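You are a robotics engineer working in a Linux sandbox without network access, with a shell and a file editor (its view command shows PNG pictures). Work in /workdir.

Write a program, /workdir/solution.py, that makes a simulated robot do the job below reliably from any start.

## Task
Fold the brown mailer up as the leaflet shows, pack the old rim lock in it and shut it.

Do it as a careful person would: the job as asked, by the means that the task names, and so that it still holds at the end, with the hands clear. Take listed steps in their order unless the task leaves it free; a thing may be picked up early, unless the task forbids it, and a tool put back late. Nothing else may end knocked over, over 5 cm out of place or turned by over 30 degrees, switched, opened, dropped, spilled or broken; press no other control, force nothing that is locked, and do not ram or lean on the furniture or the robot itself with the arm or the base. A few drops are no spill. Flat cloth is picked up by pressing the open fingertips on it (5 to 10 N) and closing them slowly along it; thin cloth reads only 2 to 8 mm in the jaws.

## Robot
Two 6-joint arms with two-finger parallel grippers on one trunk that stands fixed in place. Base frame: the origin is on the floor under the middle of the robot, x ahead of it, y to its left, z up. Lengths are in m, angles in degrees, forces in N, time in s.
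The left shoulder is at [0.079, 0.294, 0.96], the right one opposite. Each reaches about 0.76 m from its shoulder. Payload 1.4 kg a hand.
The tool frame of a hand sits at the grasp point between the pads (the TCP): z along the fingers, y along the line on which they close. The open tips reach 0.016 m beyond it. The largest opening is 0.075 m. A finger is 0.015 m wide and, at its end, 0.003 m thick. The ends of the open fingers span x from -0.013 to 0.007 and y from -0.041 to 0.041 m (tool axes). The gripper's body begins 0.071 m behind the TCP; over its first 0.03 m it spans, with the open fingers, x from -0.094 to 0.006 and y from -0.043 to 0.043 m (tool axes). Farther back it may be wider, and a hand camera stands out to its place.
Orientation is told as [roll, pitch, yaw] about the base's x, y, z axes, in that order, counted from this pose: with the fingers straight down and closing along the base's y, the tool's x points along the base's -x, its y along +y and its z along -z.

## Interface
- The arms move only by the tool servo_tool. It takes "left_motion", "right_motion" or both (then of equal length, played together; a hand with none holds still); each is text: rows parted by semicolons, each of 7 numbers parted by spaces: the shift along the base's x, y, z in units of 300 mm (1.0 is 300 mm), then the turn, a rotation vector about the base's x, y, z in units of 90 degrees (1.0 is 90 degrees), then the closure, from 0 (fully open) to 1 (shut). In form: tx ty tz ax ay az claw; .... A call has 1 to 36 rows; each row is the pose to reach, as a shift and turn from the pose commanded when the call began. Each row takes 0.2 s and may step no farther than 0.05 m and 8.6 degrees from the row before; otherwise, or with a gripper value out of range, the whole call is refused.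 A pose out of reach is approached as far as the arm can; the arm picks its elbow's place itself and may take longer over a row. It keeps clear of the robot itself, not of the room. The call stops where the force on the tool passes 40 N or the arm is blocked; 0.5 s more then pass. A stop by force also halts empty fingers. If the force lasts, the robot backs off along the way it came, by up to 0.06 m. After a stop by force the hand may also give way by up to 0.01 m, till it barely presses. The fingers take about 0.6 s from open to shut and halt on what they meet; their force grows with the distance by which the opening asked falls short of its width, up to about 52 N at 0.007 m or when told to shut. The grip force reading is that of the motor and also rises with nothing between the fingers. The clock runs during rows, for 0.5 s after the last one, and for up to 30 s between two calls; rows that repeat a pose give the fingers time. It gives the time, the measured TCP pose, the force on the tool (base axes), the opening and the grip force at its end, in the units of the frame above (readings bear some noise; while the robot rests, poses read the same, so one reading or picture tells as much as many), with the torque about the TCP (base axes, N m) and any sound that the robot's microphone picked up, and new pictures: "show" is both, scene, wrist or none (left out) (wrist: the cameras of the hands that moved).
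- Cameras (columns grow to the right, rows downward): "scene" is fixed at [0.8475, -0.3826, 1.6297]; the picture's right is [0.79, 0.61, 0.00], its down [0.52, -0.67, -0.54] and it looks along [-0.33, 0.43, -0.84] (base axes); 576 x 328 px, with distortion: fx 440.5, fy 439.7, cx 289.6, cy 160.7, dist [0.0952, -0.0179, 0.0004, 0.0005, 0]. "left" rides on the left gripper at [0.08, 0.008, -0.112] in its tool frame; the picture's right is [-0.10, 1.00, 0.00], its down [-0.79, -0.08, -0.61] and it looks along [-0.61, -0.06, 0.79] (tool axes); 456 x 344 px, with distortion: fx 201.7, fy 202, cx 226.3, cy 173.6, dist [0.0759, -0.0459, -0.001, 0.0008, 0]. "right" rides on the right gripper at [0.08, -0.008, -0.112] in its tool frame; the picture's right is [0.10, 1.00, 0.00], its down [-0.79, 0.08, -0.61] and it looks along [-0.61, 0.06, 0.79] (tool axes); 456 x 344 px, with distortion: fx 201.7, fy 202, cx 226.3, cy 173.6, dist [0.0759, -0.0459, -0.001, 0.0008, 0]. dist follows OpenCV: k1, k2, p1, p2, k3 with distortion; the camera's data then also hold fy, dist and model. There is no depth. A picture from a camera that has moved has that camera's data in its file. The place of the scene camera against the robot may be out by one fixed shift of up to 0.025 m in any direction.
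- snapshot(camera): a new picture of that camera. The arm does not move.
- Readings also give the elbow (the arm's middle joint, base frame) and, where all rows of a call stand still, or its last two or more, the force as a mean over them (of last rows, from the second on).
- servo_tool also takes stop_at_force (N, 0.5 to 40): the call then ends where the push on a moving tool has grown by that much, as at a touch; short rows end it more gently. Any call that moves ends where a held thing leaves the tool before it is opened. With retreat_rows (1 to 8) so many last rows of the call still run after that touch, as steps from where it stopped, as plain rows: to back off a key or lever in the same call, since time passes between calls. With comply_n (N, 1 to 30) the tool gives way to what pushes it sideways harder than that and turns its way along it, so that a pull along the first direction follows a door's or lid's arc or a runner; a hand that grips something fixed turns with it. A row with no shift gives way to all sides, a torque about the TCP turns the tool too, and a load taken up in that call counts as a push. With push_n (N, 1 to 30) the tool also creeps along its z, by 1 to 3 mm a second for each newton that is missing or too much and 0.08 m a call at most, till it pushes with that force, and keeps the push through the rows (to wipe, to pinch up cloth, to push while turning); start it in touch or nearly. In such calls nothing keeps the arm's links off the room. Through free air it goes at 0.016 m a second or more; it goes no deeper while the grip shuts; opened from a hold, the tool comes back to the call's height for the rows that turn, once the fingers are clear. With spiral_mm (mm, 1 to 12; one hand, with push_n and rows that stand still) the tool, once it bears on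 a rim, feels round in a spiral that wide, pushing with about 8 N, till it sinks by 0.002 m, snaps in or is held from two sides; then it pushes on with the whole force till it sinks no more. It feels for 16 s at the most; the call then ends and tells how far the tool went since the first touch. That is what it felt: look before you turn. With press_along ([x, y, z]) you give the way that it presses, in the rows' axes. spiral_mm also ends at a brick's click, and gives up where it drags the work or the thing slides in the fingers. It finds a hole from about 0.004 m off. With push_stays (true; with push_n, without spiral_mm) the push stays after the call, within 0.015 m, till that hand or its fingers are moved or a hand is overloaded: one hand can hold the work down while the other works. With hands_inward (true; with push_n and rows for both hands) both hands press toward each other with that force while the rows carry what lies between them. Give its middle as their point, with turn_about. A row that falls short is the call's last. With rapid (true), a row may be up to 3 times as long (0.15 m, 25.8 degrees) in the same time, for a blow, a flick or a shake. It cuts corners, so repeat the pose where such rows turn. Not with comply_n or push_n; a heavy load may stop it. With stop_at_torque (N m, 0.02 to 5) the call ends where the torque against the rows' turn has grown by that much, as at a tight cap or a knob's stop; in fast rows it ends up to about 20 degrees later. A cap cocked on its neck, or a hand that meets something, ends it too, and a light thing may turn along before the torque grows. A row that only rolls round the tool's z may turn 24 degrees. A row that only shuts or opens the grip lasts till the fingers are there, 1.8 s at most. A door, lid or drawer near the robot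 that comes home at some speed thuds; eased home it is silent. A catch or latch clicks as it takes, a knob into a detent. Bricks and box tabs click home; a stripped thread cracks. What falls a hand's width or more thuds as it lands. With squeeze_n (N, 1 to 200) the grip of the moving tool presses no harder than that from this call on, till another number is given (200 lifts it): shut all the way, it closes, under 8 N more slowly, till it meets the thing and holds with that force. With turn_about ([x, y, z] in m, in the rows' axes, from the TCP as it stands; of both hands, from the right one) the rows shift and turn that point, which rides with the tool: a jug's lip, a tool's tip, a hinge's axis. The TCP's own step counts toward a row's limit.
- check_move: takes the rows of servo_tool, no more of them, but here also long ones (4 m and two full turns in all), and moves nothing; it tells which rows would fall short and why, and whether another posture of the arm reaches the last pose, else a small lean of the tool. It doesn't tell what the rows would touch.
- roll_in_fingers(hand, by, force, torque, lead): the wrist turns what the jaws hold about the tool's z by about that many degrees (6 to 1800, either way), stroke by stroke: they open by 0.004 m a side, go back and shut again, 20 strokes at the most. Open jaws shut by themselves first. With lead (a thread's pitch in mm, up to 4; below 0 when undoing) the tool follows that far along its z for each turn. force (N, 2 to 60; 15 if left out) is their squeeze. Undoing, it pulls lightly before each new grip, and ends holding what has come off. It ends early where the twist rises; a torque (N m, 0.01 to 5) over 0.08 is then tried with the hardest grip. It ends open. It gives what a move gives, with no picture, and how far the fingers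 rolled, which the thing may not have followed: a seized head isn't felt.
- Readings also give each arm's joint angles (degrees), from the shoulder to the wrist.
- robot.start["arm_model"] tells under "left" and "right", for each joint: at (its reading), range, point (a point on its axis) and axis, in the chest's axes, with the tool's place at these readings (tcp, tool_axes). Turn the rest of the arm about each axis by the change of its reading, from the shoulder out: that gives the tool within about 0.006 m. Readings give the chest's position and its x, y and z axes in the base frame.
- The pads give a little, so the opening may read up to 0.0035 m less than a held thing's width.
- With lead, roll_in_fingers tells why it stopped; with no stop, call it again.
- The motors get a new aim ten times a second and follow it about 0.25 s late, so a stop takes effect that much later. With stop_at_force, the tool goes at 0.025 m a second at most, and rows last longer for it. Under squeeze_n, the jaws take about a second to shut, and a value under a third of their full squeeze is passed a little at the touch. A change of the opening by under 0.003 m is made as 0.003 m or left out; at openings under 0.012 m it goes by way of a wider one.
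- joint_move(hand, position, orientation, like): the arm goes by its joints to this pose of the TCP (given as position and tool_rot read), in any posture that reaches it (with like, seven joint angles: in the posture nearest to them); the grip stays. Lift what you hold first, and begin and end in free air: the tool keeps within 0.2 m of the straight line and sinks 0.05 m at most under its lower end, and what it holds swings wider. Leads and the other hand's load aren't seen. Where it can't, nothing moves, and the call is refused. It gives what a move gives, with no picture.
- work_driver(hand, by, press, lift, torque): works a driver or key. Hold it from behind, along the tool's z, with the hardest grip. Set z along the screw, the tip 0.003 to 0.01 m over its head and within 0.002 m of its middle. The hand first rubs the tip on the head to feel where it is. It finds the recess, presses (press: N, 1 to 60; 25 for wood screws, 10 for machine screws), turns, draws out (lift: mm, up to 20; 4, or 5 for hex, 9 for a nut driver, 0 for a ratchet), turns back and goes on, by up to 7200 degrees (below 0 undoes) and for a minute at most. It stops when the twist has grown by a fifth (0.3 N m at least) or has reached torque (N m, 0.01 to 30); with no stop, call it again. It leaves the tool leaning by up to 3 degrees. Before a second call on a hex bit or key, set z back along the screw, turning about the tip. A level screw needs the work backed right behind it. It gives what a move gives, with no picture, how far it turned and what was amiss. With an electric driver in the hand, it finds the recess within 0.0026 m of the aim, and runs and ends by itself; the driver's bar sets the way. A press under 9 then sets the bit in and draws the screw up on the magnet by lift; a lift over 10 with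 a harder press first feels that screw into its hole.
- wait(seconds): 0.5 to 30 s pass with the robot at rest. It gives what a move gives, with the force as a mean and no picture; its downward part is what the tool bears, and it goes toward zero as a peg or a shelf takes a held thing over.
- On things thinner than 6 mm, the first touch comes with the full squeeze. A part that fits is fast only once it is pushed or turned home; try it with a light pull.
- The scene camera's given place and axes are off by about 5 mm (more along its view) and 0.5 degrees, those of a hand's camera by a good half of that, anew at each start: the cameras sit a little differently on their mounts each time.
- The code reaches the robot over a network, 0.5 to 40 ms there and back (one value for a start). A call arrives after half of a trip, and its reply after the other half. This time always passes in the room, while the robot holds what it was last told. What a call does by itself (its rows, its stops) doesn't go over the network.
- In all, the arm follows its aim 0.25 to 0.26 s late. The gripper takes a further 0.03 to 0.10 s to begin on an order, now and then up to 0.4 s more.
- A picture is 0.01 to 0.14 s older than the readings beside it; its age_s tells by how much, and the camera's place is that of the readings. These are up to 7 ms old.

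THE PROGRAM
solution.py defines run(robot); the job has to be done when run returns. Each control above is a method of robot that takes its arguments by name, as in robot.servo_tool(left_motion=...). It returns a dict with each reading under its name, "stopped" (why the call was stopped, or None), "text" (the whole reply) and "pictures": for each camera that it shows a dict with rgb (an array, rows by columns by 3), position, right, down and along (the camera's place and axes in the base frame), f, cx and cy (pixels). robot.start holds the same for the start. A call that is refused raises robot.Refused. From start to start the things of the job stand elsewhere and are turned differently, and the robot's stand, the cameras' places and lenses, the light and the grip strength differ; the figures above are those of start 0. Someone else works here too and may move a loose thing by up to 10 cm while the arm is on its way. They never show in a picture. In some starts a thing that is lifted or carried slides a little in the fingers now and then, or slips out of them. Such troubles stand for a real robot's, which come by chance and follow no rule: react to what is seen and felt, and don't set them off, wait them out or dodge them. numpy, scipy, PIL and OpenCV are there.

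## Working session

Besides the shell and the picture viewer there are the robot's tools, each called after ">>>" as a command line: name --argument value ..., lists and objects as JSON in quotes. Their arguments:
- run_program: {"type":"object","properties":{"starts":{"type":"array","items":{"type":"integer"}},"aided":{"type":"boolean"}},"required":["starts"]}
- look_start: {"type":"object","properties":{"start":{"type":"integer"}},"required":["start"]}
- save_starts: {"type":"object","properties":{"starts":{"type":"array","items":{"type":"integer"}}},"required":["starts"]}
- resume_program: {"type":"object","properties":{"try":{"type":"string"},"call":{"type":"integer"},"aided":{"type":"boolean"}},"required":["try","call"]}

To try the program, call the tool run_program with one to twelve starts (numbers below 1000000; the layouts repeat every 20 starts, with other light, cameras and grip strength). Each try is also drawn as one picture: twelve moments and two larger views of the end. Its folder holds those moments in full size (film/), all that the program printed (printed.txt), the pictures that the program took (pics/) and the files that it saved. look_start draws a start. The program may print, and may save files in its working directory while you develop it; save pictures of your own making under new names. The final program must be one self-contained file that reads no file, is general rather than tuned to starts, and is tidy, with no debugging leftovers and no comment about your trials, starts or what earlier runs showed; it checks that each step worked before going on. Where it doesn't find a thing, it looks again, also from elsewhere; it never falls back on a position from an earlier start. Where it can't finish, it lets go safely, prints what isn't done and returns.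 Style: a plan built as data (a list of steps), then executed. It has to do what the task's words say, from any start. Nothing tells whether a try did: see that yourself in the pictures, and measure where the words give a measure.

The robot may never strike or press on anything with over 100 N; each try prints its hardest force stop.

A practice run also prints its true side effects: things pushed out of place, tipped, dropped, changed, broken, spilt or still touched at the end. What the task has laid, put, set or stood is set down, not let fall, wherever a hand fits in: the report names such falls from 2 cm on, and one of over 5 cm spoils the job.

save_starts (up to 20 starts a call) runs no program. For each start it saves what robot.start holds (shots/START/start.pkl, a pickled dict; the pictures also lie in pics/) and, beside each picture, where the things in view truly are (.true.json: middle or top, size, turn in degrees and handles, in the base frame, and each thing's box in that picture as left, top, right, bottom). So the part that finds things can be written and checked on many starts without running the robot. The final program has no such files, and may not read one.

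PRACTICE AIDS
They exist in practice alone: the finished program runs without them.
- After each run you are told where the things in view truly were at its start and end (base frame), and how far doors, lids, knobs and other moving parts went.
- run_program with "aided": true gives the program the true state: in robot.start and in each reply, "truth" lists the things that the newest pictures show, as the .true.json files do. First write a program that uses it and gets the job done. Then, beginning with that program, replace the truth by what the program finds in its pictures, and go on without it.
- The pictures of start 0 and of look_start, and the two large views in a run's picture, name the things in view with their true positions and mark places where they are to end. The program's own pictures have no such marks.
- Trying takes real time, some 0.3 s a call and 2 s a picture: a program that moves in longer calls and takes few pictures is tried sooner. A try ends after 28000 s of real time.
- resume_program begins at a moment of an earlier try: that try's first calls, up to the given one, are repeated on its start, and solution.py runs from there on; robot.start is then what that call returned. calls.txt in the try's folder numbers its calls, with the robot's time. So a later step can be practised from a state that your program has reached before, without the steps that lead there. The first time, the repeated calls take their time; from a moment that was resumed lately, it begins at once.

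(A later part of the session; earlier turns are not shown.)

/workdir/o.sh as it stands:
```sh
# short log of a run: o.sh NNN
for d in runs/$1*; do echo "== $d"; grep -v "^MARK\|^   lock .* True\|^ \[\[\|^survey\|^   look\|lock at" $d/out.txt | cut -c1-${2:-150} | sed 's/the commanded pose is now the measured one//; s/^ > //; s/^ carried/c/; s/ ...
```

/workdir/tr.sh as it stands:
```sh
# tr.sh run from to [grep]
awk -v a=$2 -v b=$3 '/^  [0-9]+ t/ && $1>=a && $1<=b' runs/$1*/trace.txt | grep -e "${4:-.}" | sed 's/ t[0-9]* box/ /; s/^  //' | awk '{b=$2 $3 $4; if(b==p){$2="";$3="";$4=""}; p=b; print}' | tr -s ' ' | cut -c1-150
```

>>> resume_program --try "073_start0" --call 589 --aided true

```text
start 0: the program ran to its end; ended at 1054 s after 98 calls; force stops 0; side effects: none; picture: runs/076_start0/film.png
truly, at the start (base frame, m): brown mailer middle [0.443, 0.029, 0.741], turned -53.0 degrees; old rim lock middle [0.684, -0.074, 0.75], turned -79.0 degrees; brown mailer inside top [0.447, 0.031, 0.743], turned -53.0 degrees; brown mailer left inner wall middle [0.344, 0.162, 0.741], turned to 0.0 degrees (shut 90.0, open 0.0); brown mailer left wall top middle [0.36, 0.14, 0.741], turned to -0.0 degrees (shut 90.0, open 0.0); brown mailer left outer wall middle [0.376, 0.119, 0.741], turned to -0.0 degrees (shut 90.0, open 0.0); brown mailer left back ear middle [0.438, 0.157, 0.741], turned to 0.0 degrees (shut 90.0, open 0.0); brown mailer left front ear middle [0.322, 0.07, 0.741], turned to -0.0 degrees (shut 90.0, open 0.0); brown mailer left lid wing middle [0.504, 0.192, 0.741], turned to 0.0 degrees (shut 90.0, open 0.0); brown mailer back wall middle [0.502, 0.073, 0.741], turned to -0.0 degrees (shut 90.0, open 0.0); brown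 mailer front wall middle [0.385, -0.015, 0.741], turned to 0.0 degrees (shut 90.0, open 0.0); brown mailer lid middle [0.56, 0.116, 0.741], turned to -0.0 degrees (shut 90.0, open 0.0); brown mailer tuck flap middle [0.615, 0.156, 0.741], turned to -0.0 degrees (shut 90.0, open 0.0); brown mailer right back ear middle [0.565, -0.013, 0.741], turned to 0.0 degrees (shut 90.0, open 0.0); brown mailer right outer wall middle [0.511, -0.062, 0.741], turned to -0.0 degrees (shut 90.0, open 0.0); brown mailer right front ear middle [0.449, -0.1, 0.741], turned to -0.0 degrees (shut 90.0, open 0.0)
truly, at the end (base frame, m): brown mailer middle [0.486, 0.022, 0.741], turned -155.0 degrees; old rim lock middle [0.463, 0.031, 0.753], turned -154.0 degrees; brown mailer right lid wing middle [0.422, -0.026, 0.829], turned to 87.2 degrees (shut 90.0, open 0.0); brown mailer right wall top middle [0.409, -0.014, 0.789], turned to 92.4 degrees (shut 90.0, open 0.0); brown mailer right outer wall middle [0.406, -0.015, 0.766], turned to 89.4 degrees (shut 90.0, open 0.0); brown mailer tuck flap middle [0.485, 0.025, 0.885], turned to 52.3 degrees (shut 90.0, open 0.0); brown mailer lid middle [0.5, -0.008, 0.834], turned to 19.5 degrees (shut 90.0, open 0.0); brown mailer front wall middle [0.466, 0.067, 0.765], turned to 89.7 degrees (shut 90.0, open 0.0); brown mailer back wall middle [0.507, -0.023, 0.766], turned to 90.6 degrees (shut 90.0, open 0.0); brown mailer left lid wing middle [0.563, 0.039, 0.829], turned to 89.2 degrees (shut 90.0, open 0.0); brown mailer left wall top middle [0.564, 0.057, 0.789], turned to 91.9 degrees (shut 90.0, open 0.0); brown mailer left inner wall middle [0.56, 0.055, 0.766], turned to 87.2 degrees (shut 90.0, open 0.0); brown mailer left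 outer wall middle [0.567, 0.058, 0.766], turned to 89.4 degrees (shut 90.0, open 0.0)
truly, parts that move: brown mailer left inner wall turns from 90 (shut) to 0 (open) degrees: 0 at the start, 0 to 87.2 on the way, 87.2 at the end; brown mailer left wall top turns from 90 (shut) to 0 (open) degrees: -0 at the start, -0 to 92 on the way, 91.9 at the end; brown mailer left outer wall turns from 90 (shut) to 0 (open) degrees: -0 at the start, -0 to 89.4 on the way, 89.4 at the end; brown mailer left back ear turns from 90 (shut) to 0 (open) degrees: 0 at the start, 0 to 0 on the way, 0 at the end; brown mailer left front ear turns from 90 (shut) to 0 (open) degrees: -0 at the start, -0 to -0 on the way, -0 at the end; brown mailer left lid wing turns from 90 (shut) to 0 (open) degrees: 0 at the start, 0 to 89.2 on the way, 89.2 at the end; brown mailer back wall turns from 90 (shut) to 0 (open) degrees: -0 at the start, -0 to 91.1 on the way, 90.6 at the end; brown mailer front wall turns from 90 (shut) to 0 (open) degrees: 0 at the start, 0 to 89.9 on the way, 89.7 at the end
```

```bash
cd /workdir && bash o.sh 076; bash tr.sh 076_start0 626 720 "="
```

```text
== runs/076_start0
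c left(45 -50 31) 4 to(356 112 -124) miss(-1 0 0); tuck flap: right m25 5/None; shut the lid: right m25 7/None; END t1054 real137 ['shut the lid']; 
626 (358 108 -123) |r(-1 73 142) e(0 -10 6) w2 li=19 tu=92 tilt=21
627 (361 106 -123) |r(-1 73 141) e(0 -6 5) w2 li=23 tilt=25
630 (362 105 -123) |r(-2 73 140) e(0 -4 4) w2 tilt=27
631 |r(-2 73 140) e(0 -4 4) w2 li=26
632 (358 109 -123) |r(0 76 147) e(1 1 4) w2 li=6 tu=80 tilt=13
633 (356 110 -122) |r(2 62 152) e(1 0 3) w2 li=-0 tu=60 tilt=2
634 |r(1 62 151) e(1 0 2) w30 tu=52 tilt=0
635 |r(20 22 173) e(0 -1 -2) w30 li=4
644 |r(-1 90 130) e(-1 -2 1) w75 li=6 tu=55
645 |r(1 52 135) e(1 -4 -2) w75 li=8 tu=52
646 |r(0 27 130) e(1 1 -3) w75 li=20
647 |r(0 27 130) e(0 1 -3) w75 ba=91
648 (341 130 -122) |r(-1 40 153) e(-10 -9 20) w38 li=9 tu=41
649 |r(0 4 167) e(-8 -13 21) w38 tu=48
650 |r(0 2 162) e(-8 -14 26) w38 tu=54
651 (342 130 -122) |r(0 7 158) e(-9 -9 31) w38 tu=63
652 (348 134 -123) |r(-6 18 156) e(-22 1 37) w34 li=5 tu=71 tilt=2
653 (349 134 -123) |r(-8 24 153) e(-24 8 35) w34 ba=89 tu=76 tilt=5
657 (348 134 -123) |r(-13 0 149) e(-28 -7 39) w34 li=12 tu=70 tilt=0
662 (349 134 -123) |r(-12 -23 137) e(-28 -22 36) w34 li=26 tu=64
667 (404 94 -131) |r(18 -92 86) e(-5 -18 0) w33 li=48 tu=68
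668 (486 22 -155) |r(123 -130 49) e(28 28 -38) w33 li=20 tu=52
```

```bash
cd /workdir && wc -l src/*.py && cat b.sh && cat src/core.py src/rig.py
```

```text
   114 src/card.py
   272 src/core.py
   110 src/dbg.py
   273 src/eye.py
   543 src/job.py
   243 src/moves.py
   280 src/plan.py
   148 src/rig.py
  1983 total
#!/bin/bash
# b.sh final | b.sh UPTO [state]
cd /workdir; cat src/core.py src/rig.py src/card.py src/eye.py src/plan.py src/moves.py src/job.py > solution.py
if [ "$1" != final ]; then cat src/dbg.py >> solution.py; echo "UPTO=${1:-10}; LIMIT=${LIMIT:-1500}; FINE=${FINE:-0}; COUNT=${COUNT:-99}; STATES=[$([ -n "$2" ] && echo "'$(ls -d /workdir/runs/$2*)/m$3.pkl'")]" >> solution.py; fi
python -m py_compile solution.py
import collections
import contextlib
import functools
import itertools
import math
import re

import cv2
import numpy as np
from scipy.spatial import cKDTree
from scipy.spatial.transform import Rotation

SIDE = {'left': 1, 'right': -1}
OTHER = {'left': 'right', 'right': 'left'}
TABLE = 0.740
OPEN = 75.0
DOWN = np.diag([-1.0, 1.0, -1.0])


def cs(degrees):
    return np.cos(np.radians(degrees)), np.sin(np.radians(degrees))


def spin(axis, degrees):
    """Rotation matrices about the x (0), y (1) or z (2) axis."""
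    c, s = cs(np.asarray(degrees, float))
    m = np.zeros(c.shape + (3, 3))
    i, j = (axis + 1) % 3, (axis + 2) % 3
    m[..., axis, axis] = 1
    m[..., i, i] = m[..., j, j] = c
    m[..., j, i], m[..., i, j] = s, -s
    return m


def turn(vector):
    return Rotation.from_rotvec(np.radians(vector)).as_matrix()


def turn_of(matrix):
    return Rotation.from_matrix(matrix).as_rotvec(degrees=True)


def apply(matrix, vector):
    return (matrix @ np.asarray(vector, float)[..., None])[..., 0]


def unit(vector):
    vector = np.asarray(vector, float)
    return vector / max(np.linalg.norm(vector), 1e-9)


def wrap(degrees):
    return (degrees + 180) % 360 - 180


def hand(camera, lean=0.0, toward=0.0):
    """Tool axes: the camera faces azimuth `camera`, then the fingers lean to point `toward`."""
    c, s = cs(toward)
    return turn(np.array([s, -c, 0]) * lean) @ spin(2, camera - 180) @ DOWN


def blade(toward, lean, flip, sway=0.0):
    """Tool axes with the flat of the fingers facing azimuth `toward` and leaning to point that way.

    The camera is to the left (flip 1) or right (-1); `sway` leans the hand toward its camera's side."""
    c, s = cs(toward)
    return turn(np.array([s, -c, 0]) * lean) @ hand(toward + 90 * flip, sway, toward - 90 * flip)


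# ---------------------------------------------------------------- the arms

UPPER, FORE, WRIST, BEND = 0.2639, 0.2523, 0.074, 13.77
WRIST_AT = np.array([-0.0442, 0, -0.1662])
TIP = np.array([0.0005, 0, 0.0155])
LIMITS = np.array([[-148, 95], [-88, 118], [2, 142], [-88, 88], [2, 178], [-118, 118]], float)
STIFFNESS = np.array([80, 80, 80, 10, 10, 10.0])
LEAD = 0.1
STICTION = np.array([0.25, 0.7, 0.43, 0.4, 0.4, 0.35])
BALLS = np.array([[0, 0, 0, .012], [-.022, 0, -.065, .04], [-.065, 0, -.08, .035], [-.05, 0, -.112, .04],
                  [-.044, 0, -.174, .035], [.085, 0, -.123, .02], [0, .04, -.075, .01], [0, -.04, -.075, .01]])
HULL = np.array([[0, 0, .005, .008], [-.012, 0, -.025, .02], [-.022, 0, -.065, .03], [-.078, .022, -.073, .022],
                 [-.078, -.022, -.073, .022], [-.044, 0, -.118, .03], [-.045, 0, -.16, .038], [.086, 0, -.121, .019],
                 [.042, 0, -.122, .012], [-.011, .04, -.078, .012], [-.011, -.04, -.078, .012]])
RADII = np.append(HULL[:, 3], [0.035, 0.037, 0.051, 0.042, 0.04, 0.045, 0.075, 0.055, 0.05])


def forward(arm, q):
    """TCP, tool axes, and a point on and the direction of each joint's axis."""
    s = SIDE[arm]
    q = np.moveaxis(np.asarray(q, float), -1, 0)
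    swing = spin(2, -s * q[0])
    base = np.broadcast_to([0.06, 0.3 * s, 0.96], swing.shape[:-1])
    shoulder = base + 0.02 * swing[..., 0]
    elbow = shoulder + UPPER * (swing @ spin(1, q[1]))[..., 2]
    knuckle = elbow + FORE * (swing @ spin(1, q[1] + q[2] - BEND))[..., 2]
    pitched = swing @ spin(1, q[1] + q[2] + q[3])
    wrist = knuckle + WRIST * pitched[..., 2]
    axes = pitched @ spin(0, -s * (q[4] - 90)) @ spin(2, -s * q[5])
    across = swing[..., 1]
    return (wrist - axes @ WRIST_AT, axes, np.stack([base, shoulder, elbow, knuckle, wrist, wrist], -2),
            np.stack([-s * swing[..., 2], across, across, across, -s * pitched[..., 0], -s * axes[..., 2]], -2))


def inverse(arm, tcp, axes):
    """Joint angles, and by how much the arm is short of being stretched out."""
    s = SIDE[arm]
    w = tcp + axes @ WRIST_AT - [0.06, 0.3 * s, 0.96]
    swing = np.degrees(np.arctan2(w[..., 1], w[..., 0]))
    m = spin(2, -swing) @ axes
    pitch = np.degrees(np.arctan2(m[..., 0, 2], m[..., 2, 2])) % 360
    m = spin(1, -pitch) @ m
    yaw = np.degrees(np.arctan2(-m[..., 1, 2], m[..., 2, 2]))
    m = spin(0, -yaw) @ m
    roll = np.degrees(np.arctan2(m[..., 1, 0], m[..., 0, 0]))
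    c, n = cs(pitch)
    r, z = np.hypot(w[..., 0], w[..., 1]) - 0.02 - WRIST * n, w[..., 2] - WRIST * c
    far = np.hypot(r, z)
    e = np.arccos(np.clip((far ** 2 - UPPER ** 2 - FORE ** 2) / (2 * UPPER * FORE), -1, 1))
    q1 = np.degrees(np.arctan2(r, z) - np.arctan2(FORE * np.sin(e), UPPER + FORE * np.cos(e)))
    q2 = np.degrees(e) + BEND
    return np.stack([-s * swing, q1, q2, pitch - q1 - q2, 90 - s * yaw, -s * roll], -1), UPPER + FORE - far


def deflection(arm, q, point, force):
    """How far the soft joints must be commanded past q to push with `force` at `point`."""
    _, _, origins, axes = forward(arm, q)
    return np.degrees(apply(np.cross(axes, point[..., None, :] - origins), force) / STIFFNESS)


def give(arm, way):
    """How many mm the fingertips give for each newton, as a matrix."""
    _, _, origins, axes = forward(arm, way.joints(arm))
    levers = np.cross(axes, way.point - origins)
    return 1000 * levers.T @ (levers / STIFFNESS[:, None])


def balls(shape, tcp, axes):
    return tcp[..., None, :] + shape[:, :3] @ np.swapaxes(axes, -1, -2)


def margin(arm, tcp, axes, point=None, force=None):
    """Room in mm before a pose meets the arm's reach or strength, a joint's end or the robot's body."""
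    q, slack = inverse(arm, tcp, axes)
    if force is not None and np.any(force):
        q, real = q + deflection(arm, q, point, force), forward(arm, q)[0]
        tcp, axes = forward(arm, q)[:2]
        slack = np.minimum(slack, (LEAD + 0.028 - np.linalg.norm(tcp - real, axis=-1)) / 2)
    at = balls(BALLS, tcp, axes)
    dx, dz = at[..., 0] - 0.153, np.maximum(at[..., 2] - 0.855, 0.805 - at[..., 2])
    plate = np.hypot(np.maximum(dx, 0), np.maximum(dz, 0)) + np.minimum(np.maximum(dx, dz), 0) - BALLS[:, 3] - 0.018
    shoulder = np.linalg.norm(at - [0.06, 0.3 * SIDE[arm], 0.96], axis=-1) - BALLS[:, 3] - 0.08
    ends = np.minimum(q - LIMITS[:, 0], LIMITS[:, 1] - q).min(-1)
    return np.minimum.reduce([2000 * (slack - 0.003), 1000 * np.minimum(plate, shoulder).min(-1), 3 * (ends - 2)])


def apart(one, two):
    """Room in mm between two hands, each given as (tcp, axes)."""
    a, b = balls(HULL, *one), balls(HULL, *two)
    gaps = np.linalg.norm(a[..., :, None, :] - b[..., None, :, :], axis=-1) - HULL[:, 3, None] - HULL[:, 3]
    return 1000 * gaps.min((-1, -2))


class Way:
    """A waypoint in mm: where the fingertips are, the tool's axes, the push, and the opening.

    `finger` is -1 or 1 to place one fingertip at the point, 0 to place the middle between them.
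    The hand may push up to `insist` newtons harder to get there, and then `stay` so many seconds."""

    def __init__(self, at, axes, push=(0, 0, 0), gap=0.0, finger=0.0, insist=0.0, stay=0.0):
        self.at, self.axes, self.push = np.array(at, float), axes, np.array(push, float)
        self.gap, self.finger, self.insist, self.stay = gap, finger, insist, stay

    def but(self, **changes):
        return Way(**{**self.__dict__, **changes})

    def by(self, *shift):
        return self.but(at=self.at + shift)

    def slack(self):
        return self.but(push=(0, 0, 0), insist=0, stay=0)

    def on(self, pose):
        """From the frame of a thing at pose (x, y, yaw) to the frame of the table."""
        m = spin(2, pose[2])
        return self.but(at=m @ self.at + [1000 * pose[0], 1000 * pose[1], 0], axes=m @ self.axes, push=m @ self.push)

    def mirror(self, x=1, y=1):
        m = np.diag([x, y, 1.0])
        return self.but(at=m @ self.at, axes=m @ self.axes @ np.diag([1.0, x * y, 1]), push=m @ self.push,
                        finger=self.finger * x * y)

    def about(self, centre, vector):
        m = turn(vector)
        return self.but(at=m @ (self.at - centre) + centre, axes=m @ self.axes)

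    def toward(self, other, t):
        def mix(name):
            return getattr(self, name) * (1 - t) + getattr(other, name) * t
        axes = turn(turn_of(other.axes @ self.axes.T) * t) @ self.axes
        return Way(mix('at'), axes, mix('push'), mix('gap'), mix('finger'))

    def holding(self, tcp, axes):
        """The same waypoint with the tool at this pose."""
        point = tcp + axes @ (TIP + [0, self.finger * self.gap / 2000, 0])
        return self.but(at=(point - [0, 0, TABLE]) * 1000, axes=axes)

    def joints(self, arm):
        return inverse(arm, self.tcp, self.axes)[0]

    @property
    def point(self):
        return self.at / 1000 + [0, 0, TABLE]

    @property
    def tcp(self):
        return self.point - self.axes @ (TIP + [0, self.finger * self.gap / 2000, 0])


class Block:
    """A box on the table that the hands and the mailer keep away from. Its front may rise at a slope."""

    def __init__(self, pose, length, width, height, slope=90):
        self.pose, self.half, self.slope = np.array(pose, float), np.array([length / 2, width / 2, height]), cs(slope)

    def distance(self, points):
        local = (points - [*self.pose[:2], TABLE]) @ spin(2, self.pose[2])
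        beyond, (c, s) = np.abs(local) - self.half, self.slope
        beyond[..., 1] = np.maximum(beyond[..., 1], local[..., 2] * c - (local[..., 1] + self.half[1]) * s)
        return np.linalg.norm(np.maximum(beyond, 0), axis=-1) + np.minimum(beyond.max(-1), 0)


def placed(points, poses):
    """Points (n, 3) in metres, seen from each of the poses (x, y, yaw)."""
    poses = np.atleast_2d(poses)
    return np.asarray(points) @ np.swapaxes(spin(2, poses[:, 2]), -1, -2) + (poses * [1, 1, 0])[:, None]


def room(arm, ways, poses, blocks=()):
    """The least margin along the ways, for each pose (x, y, yaw) of the frame they are given in."""
    poses = np.atleast_2d(poses)
    tcp, axes = stack(ways, poses)
    least = margin(arm, tcp, axes, placed([way.point for way in ways], poses),
                   placed([way.push for way in ways], poses * [0, 0, 1])).min(-1)
    some = least > -20
    at = limbs(arm, tcp[some], axes[some])[..., :14, :]
    for block in blocks:
        least[some] = np.minimum(least[some], 1000 * (block.distance(at) - RADII[:14]).min((-1, -2)))
    return least


def stack(ways, poses=None):
    """The tool's poses at these waypoints, if need be for each pose of the frame they are given in."""
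    tcp, axes = np.array([way.tcp for way in ways]), np.array([way.axes for way in ways])
    return (tcp, axes) if poses is None else (placed(tcp, poses), spin(2, poses[:, 2])[:, None] @ axes)


def limbs(arm, tcp, axes):
    """The centres of balls that cover the hand, the wrist's motor, the forearm and the upper arm."""
    _, _, origins, directions = forward(arm, inverse(arm, tcp, axes)[0])
    shoulder, elbow, knuckle, wrist = (origins[..., k, :] for k in range(1, 5))
    motor, fore = SIDE[arm] * directions[..., 4, :], (elbow - knuckle) / FORE
    ridge = np.cross(directions[..., 2, :], fore)
    centres = [wrist + 0.07 * motor + 0.1 * (wrist - knuckle), wrist + 0.067 * motor - 0.28 * (wrist - knuckle), knuckle]
    centres += [knuckle + along * fore + up * ridge for along, up in ((.051, .013), (.109, .028), (.165, .036), (.222, .038))]
    centres += [elbow + t * (shoulder - elbow) for t in (0.2, 0.55)]
    return np.concatenate([balls(HULL, tcp, axes), np.stack(centres, -2)], -2)


def arms_apart(left, right):
    """Room in mm between the whole arms, each given as (tcp, axes) in the base frame."""
    gaps = np.linalg.norm(limbs('left', *left)[..., None, :] - limbs('right', *right)[..., None, :, :], axis=-1)
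    return 1000 * (gaps - RADII[:, None] - RADII).min((-1, -2)) - 10


SHORT = r'(left|right) hand out of reach.*?\(row (\d+):.*?short by ([\d.]+) m'


class Trouble(Exception):
    """Something did not go as planned."""


class Arms:
    """Moves the hands along waypoints, making up for the joints' offsets, friction and softness."""

    def __init__(self, robot):
        self.robot, self.last, self.clicks, self.adrift, self.shortfall = robot, robot.start, 0, set(), 0.0
        self.offset = {arm: np.zeros(6) for arm in SIDE}
        self.heading = {arm: np.zeros(6) for arm in SIDE}
        self.command = {arm: self.reading(arm) for arm in SIDE}
        self.aim = {arm: self.where(arm, Way((0, 0, 0), DOWN, gap=OPEN)) for arm in SIDE}

    def reading(self, arm):
        axes = Rotation.from_euler('xyz', self.last[arm + '_tool_rot'], degrees=True).as_matrix() @ DOWN
        return np.array(self.last[arm + '_position'], float), axes

    def pose(self, arm):
        return forward(arm, inverse(arm, *self.reading(arm))[0] + self.offset[arm])[:2]

    def where(self, arm, like=None):
        like = like or self.aim[arm]
        return like.slack().holding(*self.pose(arm))

    def width(self, arm):
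        return 1000 * self.last[arm + '_width']

    def go(self, paths, step=30.0, swing=7.0, dwell=0, lead=LEAD, laden=False, **options):
        """Both hands run through their waypoints together, at most `step` mm and `swing` degrees a row."""
        paths = {arm: [self.aim[arm]] + ([ways] if isinstance(ways, Way) else list(ways))
                 for arm, ways in paths.items()}
        rows = {arm: [] for arm in paths}
        for legs in zip(*map(itertools.pairwise, paths.values())):
            count = max(math.ceil(max(1000 * np.linalg.norm(b.tcp - a.tcp) / step,
                                      np.linalg.norm(turn_of(b.axes @ a.axes.T)) / swing, 0.2)
                                  + np.linalg.norm(b.push - a.push) / 4 - 0.1) for a, b in legs)
            for arm, (a, b) in zip(paths, legs):
                rows[arm] += [a.toward(b, (i + 1) / count) for i in range(count)]
        orders = self.split({arm: self.orders(arm, ways + ways[-1:] * dwell, lead) for arm, ways in rows.items()})
        self.aim.update({arm: ways[-1] for arm, ways in rows.items()})
        self.shortfall = 0.0
        while any(orders.values()):
            done = self.send({arm: some[:36] for arm, some in orders.items()}, laden, options)
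            orders = self.split({arm: some[done:] for arm, some in orders.items()})

    def track(self, paths, within=3.0, **options):
        """Like `go`, but the first hand insists and stays where its waypoints say. Tells its last miss in mm."""
        arm, first, extra, miss = next(iter(paths)), 0, np.zeros(3), np.zeros(3)
        for k, way in enumerate(paths[arm]):
            if way.insist or k + 1 == len(paths[arm]):
                some = {each: ways[first:k + 1] for each, ways in paths.items()}
                extra, first = extra * 0.6 * (first == k and way.insist > 0), k + 1
                some[arm][-1] = way.but(push=way.push + extra)
                self.go(some, **options)
                for _ in range(4 if way.insist else 0):
                    miss = way.at - self.where(arm).at
                    if np.linalg.norm(miss) > within:
                        extra = extra + 0.7 * np.linalg.solve(give(arm, way) + np.eye(3), miss)
                        extra *= min(1, way.insist / np.linalg.norm(extra))
                        self.go({arm: way.but(push=way.push + extra)}, **options)
                if way.stay:
                    self.go({arm: self.aim[arm]}, dwell=round(5 * way.stay))
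                    miss = way.at - self.where(arm).at
        return np.linalg.norm(miss)

    def grip(self, arm, gap, force=200):
        """Moves only the fingers, till they come to rest. Tells their opening."""
        self.aim[arm] = self.aim[arm].but(gap=gap)
        for _ in range(4):
            before = self.width(arm)
            self.send({arm: [(*self.command[arm], 1 - gap / OPEN)]}, False, {'squeeze_n': force})
            if abs(self.width(arm) - before) < 0.7 or abs(self.width(arm) - gap) < 3.5:
                break
        return self.width(arm)

    def relax(self, arm):
        """Takes the place where the hand is as its aim."""
        self.aim[arm] = self.where(arm)
        if arm in self.adrift:
            self.command[arm] = self.reading(arm)
            self.settle(arm)

    def settle(self, arm):
        """Tells the arm its pose outright, if a call was cut short or the hand is not where it should be."""
        if arm in self.adrift or math.dist(self.where(arm).at, self.aim[arm].at) > 15:
            tcp, axes = self.command[arm]
            rot = Rotation.from_matrix(axes @ DOWN).as_euler('xyz', degrees=True)
            like = np.insert(inverse(arm, tcp, axes)[0], 2, 0)
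            with contextlib.suppress(self.robot.Refused):
                self.last = self.robot.joint_move(hand=arm, position=list(tcp), orientation=list(rot), like=list(like))
                self.adrift.discard(arm)

    def orders(self, arm, ways, lead):
        """The poses to command, at most `lead` beyond the hand: it counts as blocked if it trails them by much more."""
        before, orders = self.aim[arm].joints(arm), []
        for way in ways:
            q = way.joints(arm)
            self.heading[arm] = np.clip(self.heading[arm] + (q - before) / 0.2, -1, 1)
            before = q
            bend = deflection(arm, q, way.point, way.push)
            bend *= lead / max(math.dist(forward(arm, q + bend)[0], way.tcp), lead)
            q = q - self.offset[arm] + STICTION * self.heading[arm] + bend
            orders.append((*forward(arm, q)[:2], float(np.clip(1 - way.gap / OPEN, 0, 1))))
        return orders

    def split(self, orders):
        """Divides the rows that step farther than a row may."""
        done = {arm: [(*self.command[arm], None)] for arm in orders}
        for row in zip(*orders.values()):
            legs = [(done[arm][-1], order) for arm, order in zip(orders, row)]
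            count = 1 + int(max(max(np.linalg.norm(b[0] - a[0]) / 0.049, np.linalg.norm(turn_of(b[1] @ a[1].T)) / 8.4)
                                for a, b in legs))
            for arm, (a, b) in zip(orders, legs):
                done[arm] += [(a[0] + (b[0] - a[0]) * t, turn(turn_of(b[1] @ a[1].T) * t) @ a[1], b[2])
                              for t in np.arange(1, count + 1) / count]
        return {arm: some[1:] for arm, some in done.items()}

    def send(self, orders, laden, options):
        """Plays the rows, and tells how many of them are done with."""
        motions = {}
        for arm, some in orders.items():
            tcp, axes = self.command[arm]
            rows = [(*(p - tcp) / 0.3, *turn_of(m @ axes.T) / 90, claw) for p, m, claw in some]
            motions[arm + '_motion'] = ';'.join(' '.join('%.6f' % x for x in row) for row in rows)
        self.last = self.robot.servo_tool(**motions, **options)
        stop, text = self.last['stopped'], self.last['text']
        self.clicks += 'heard: click' in text
        short = {arm: (int(row), float(by)) for arm, row, by in re.findall(SHORT, text)}
        done = min([row for row, _ in short.values()] + [36])
        for arm, some in orders.items():
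            tcp, axes, _ = some[:done][-1]
            if arm in short:
                tcp = tcp + short[arm][1] * unit(self.reading(arm)[0] - tcp)
            self.command[arm] = tcp, axes
        self.command.update({arm: self.reading(arm) for arm in SIDE if stop})
        self.adrift |= set(SIDE if stop else short)
        self.shortfall += sum(by for _, by in short.values())
        if self.shortfall > 0.025:
            raise Trouble('a pose was out of reach')
        if stop and (laden or 'left the tool' not in stop):
            raise Trouble(stop)
        return max(int(re.search(r'row (\d+)', stop)[1]) - 1, 1) if stop else done
```

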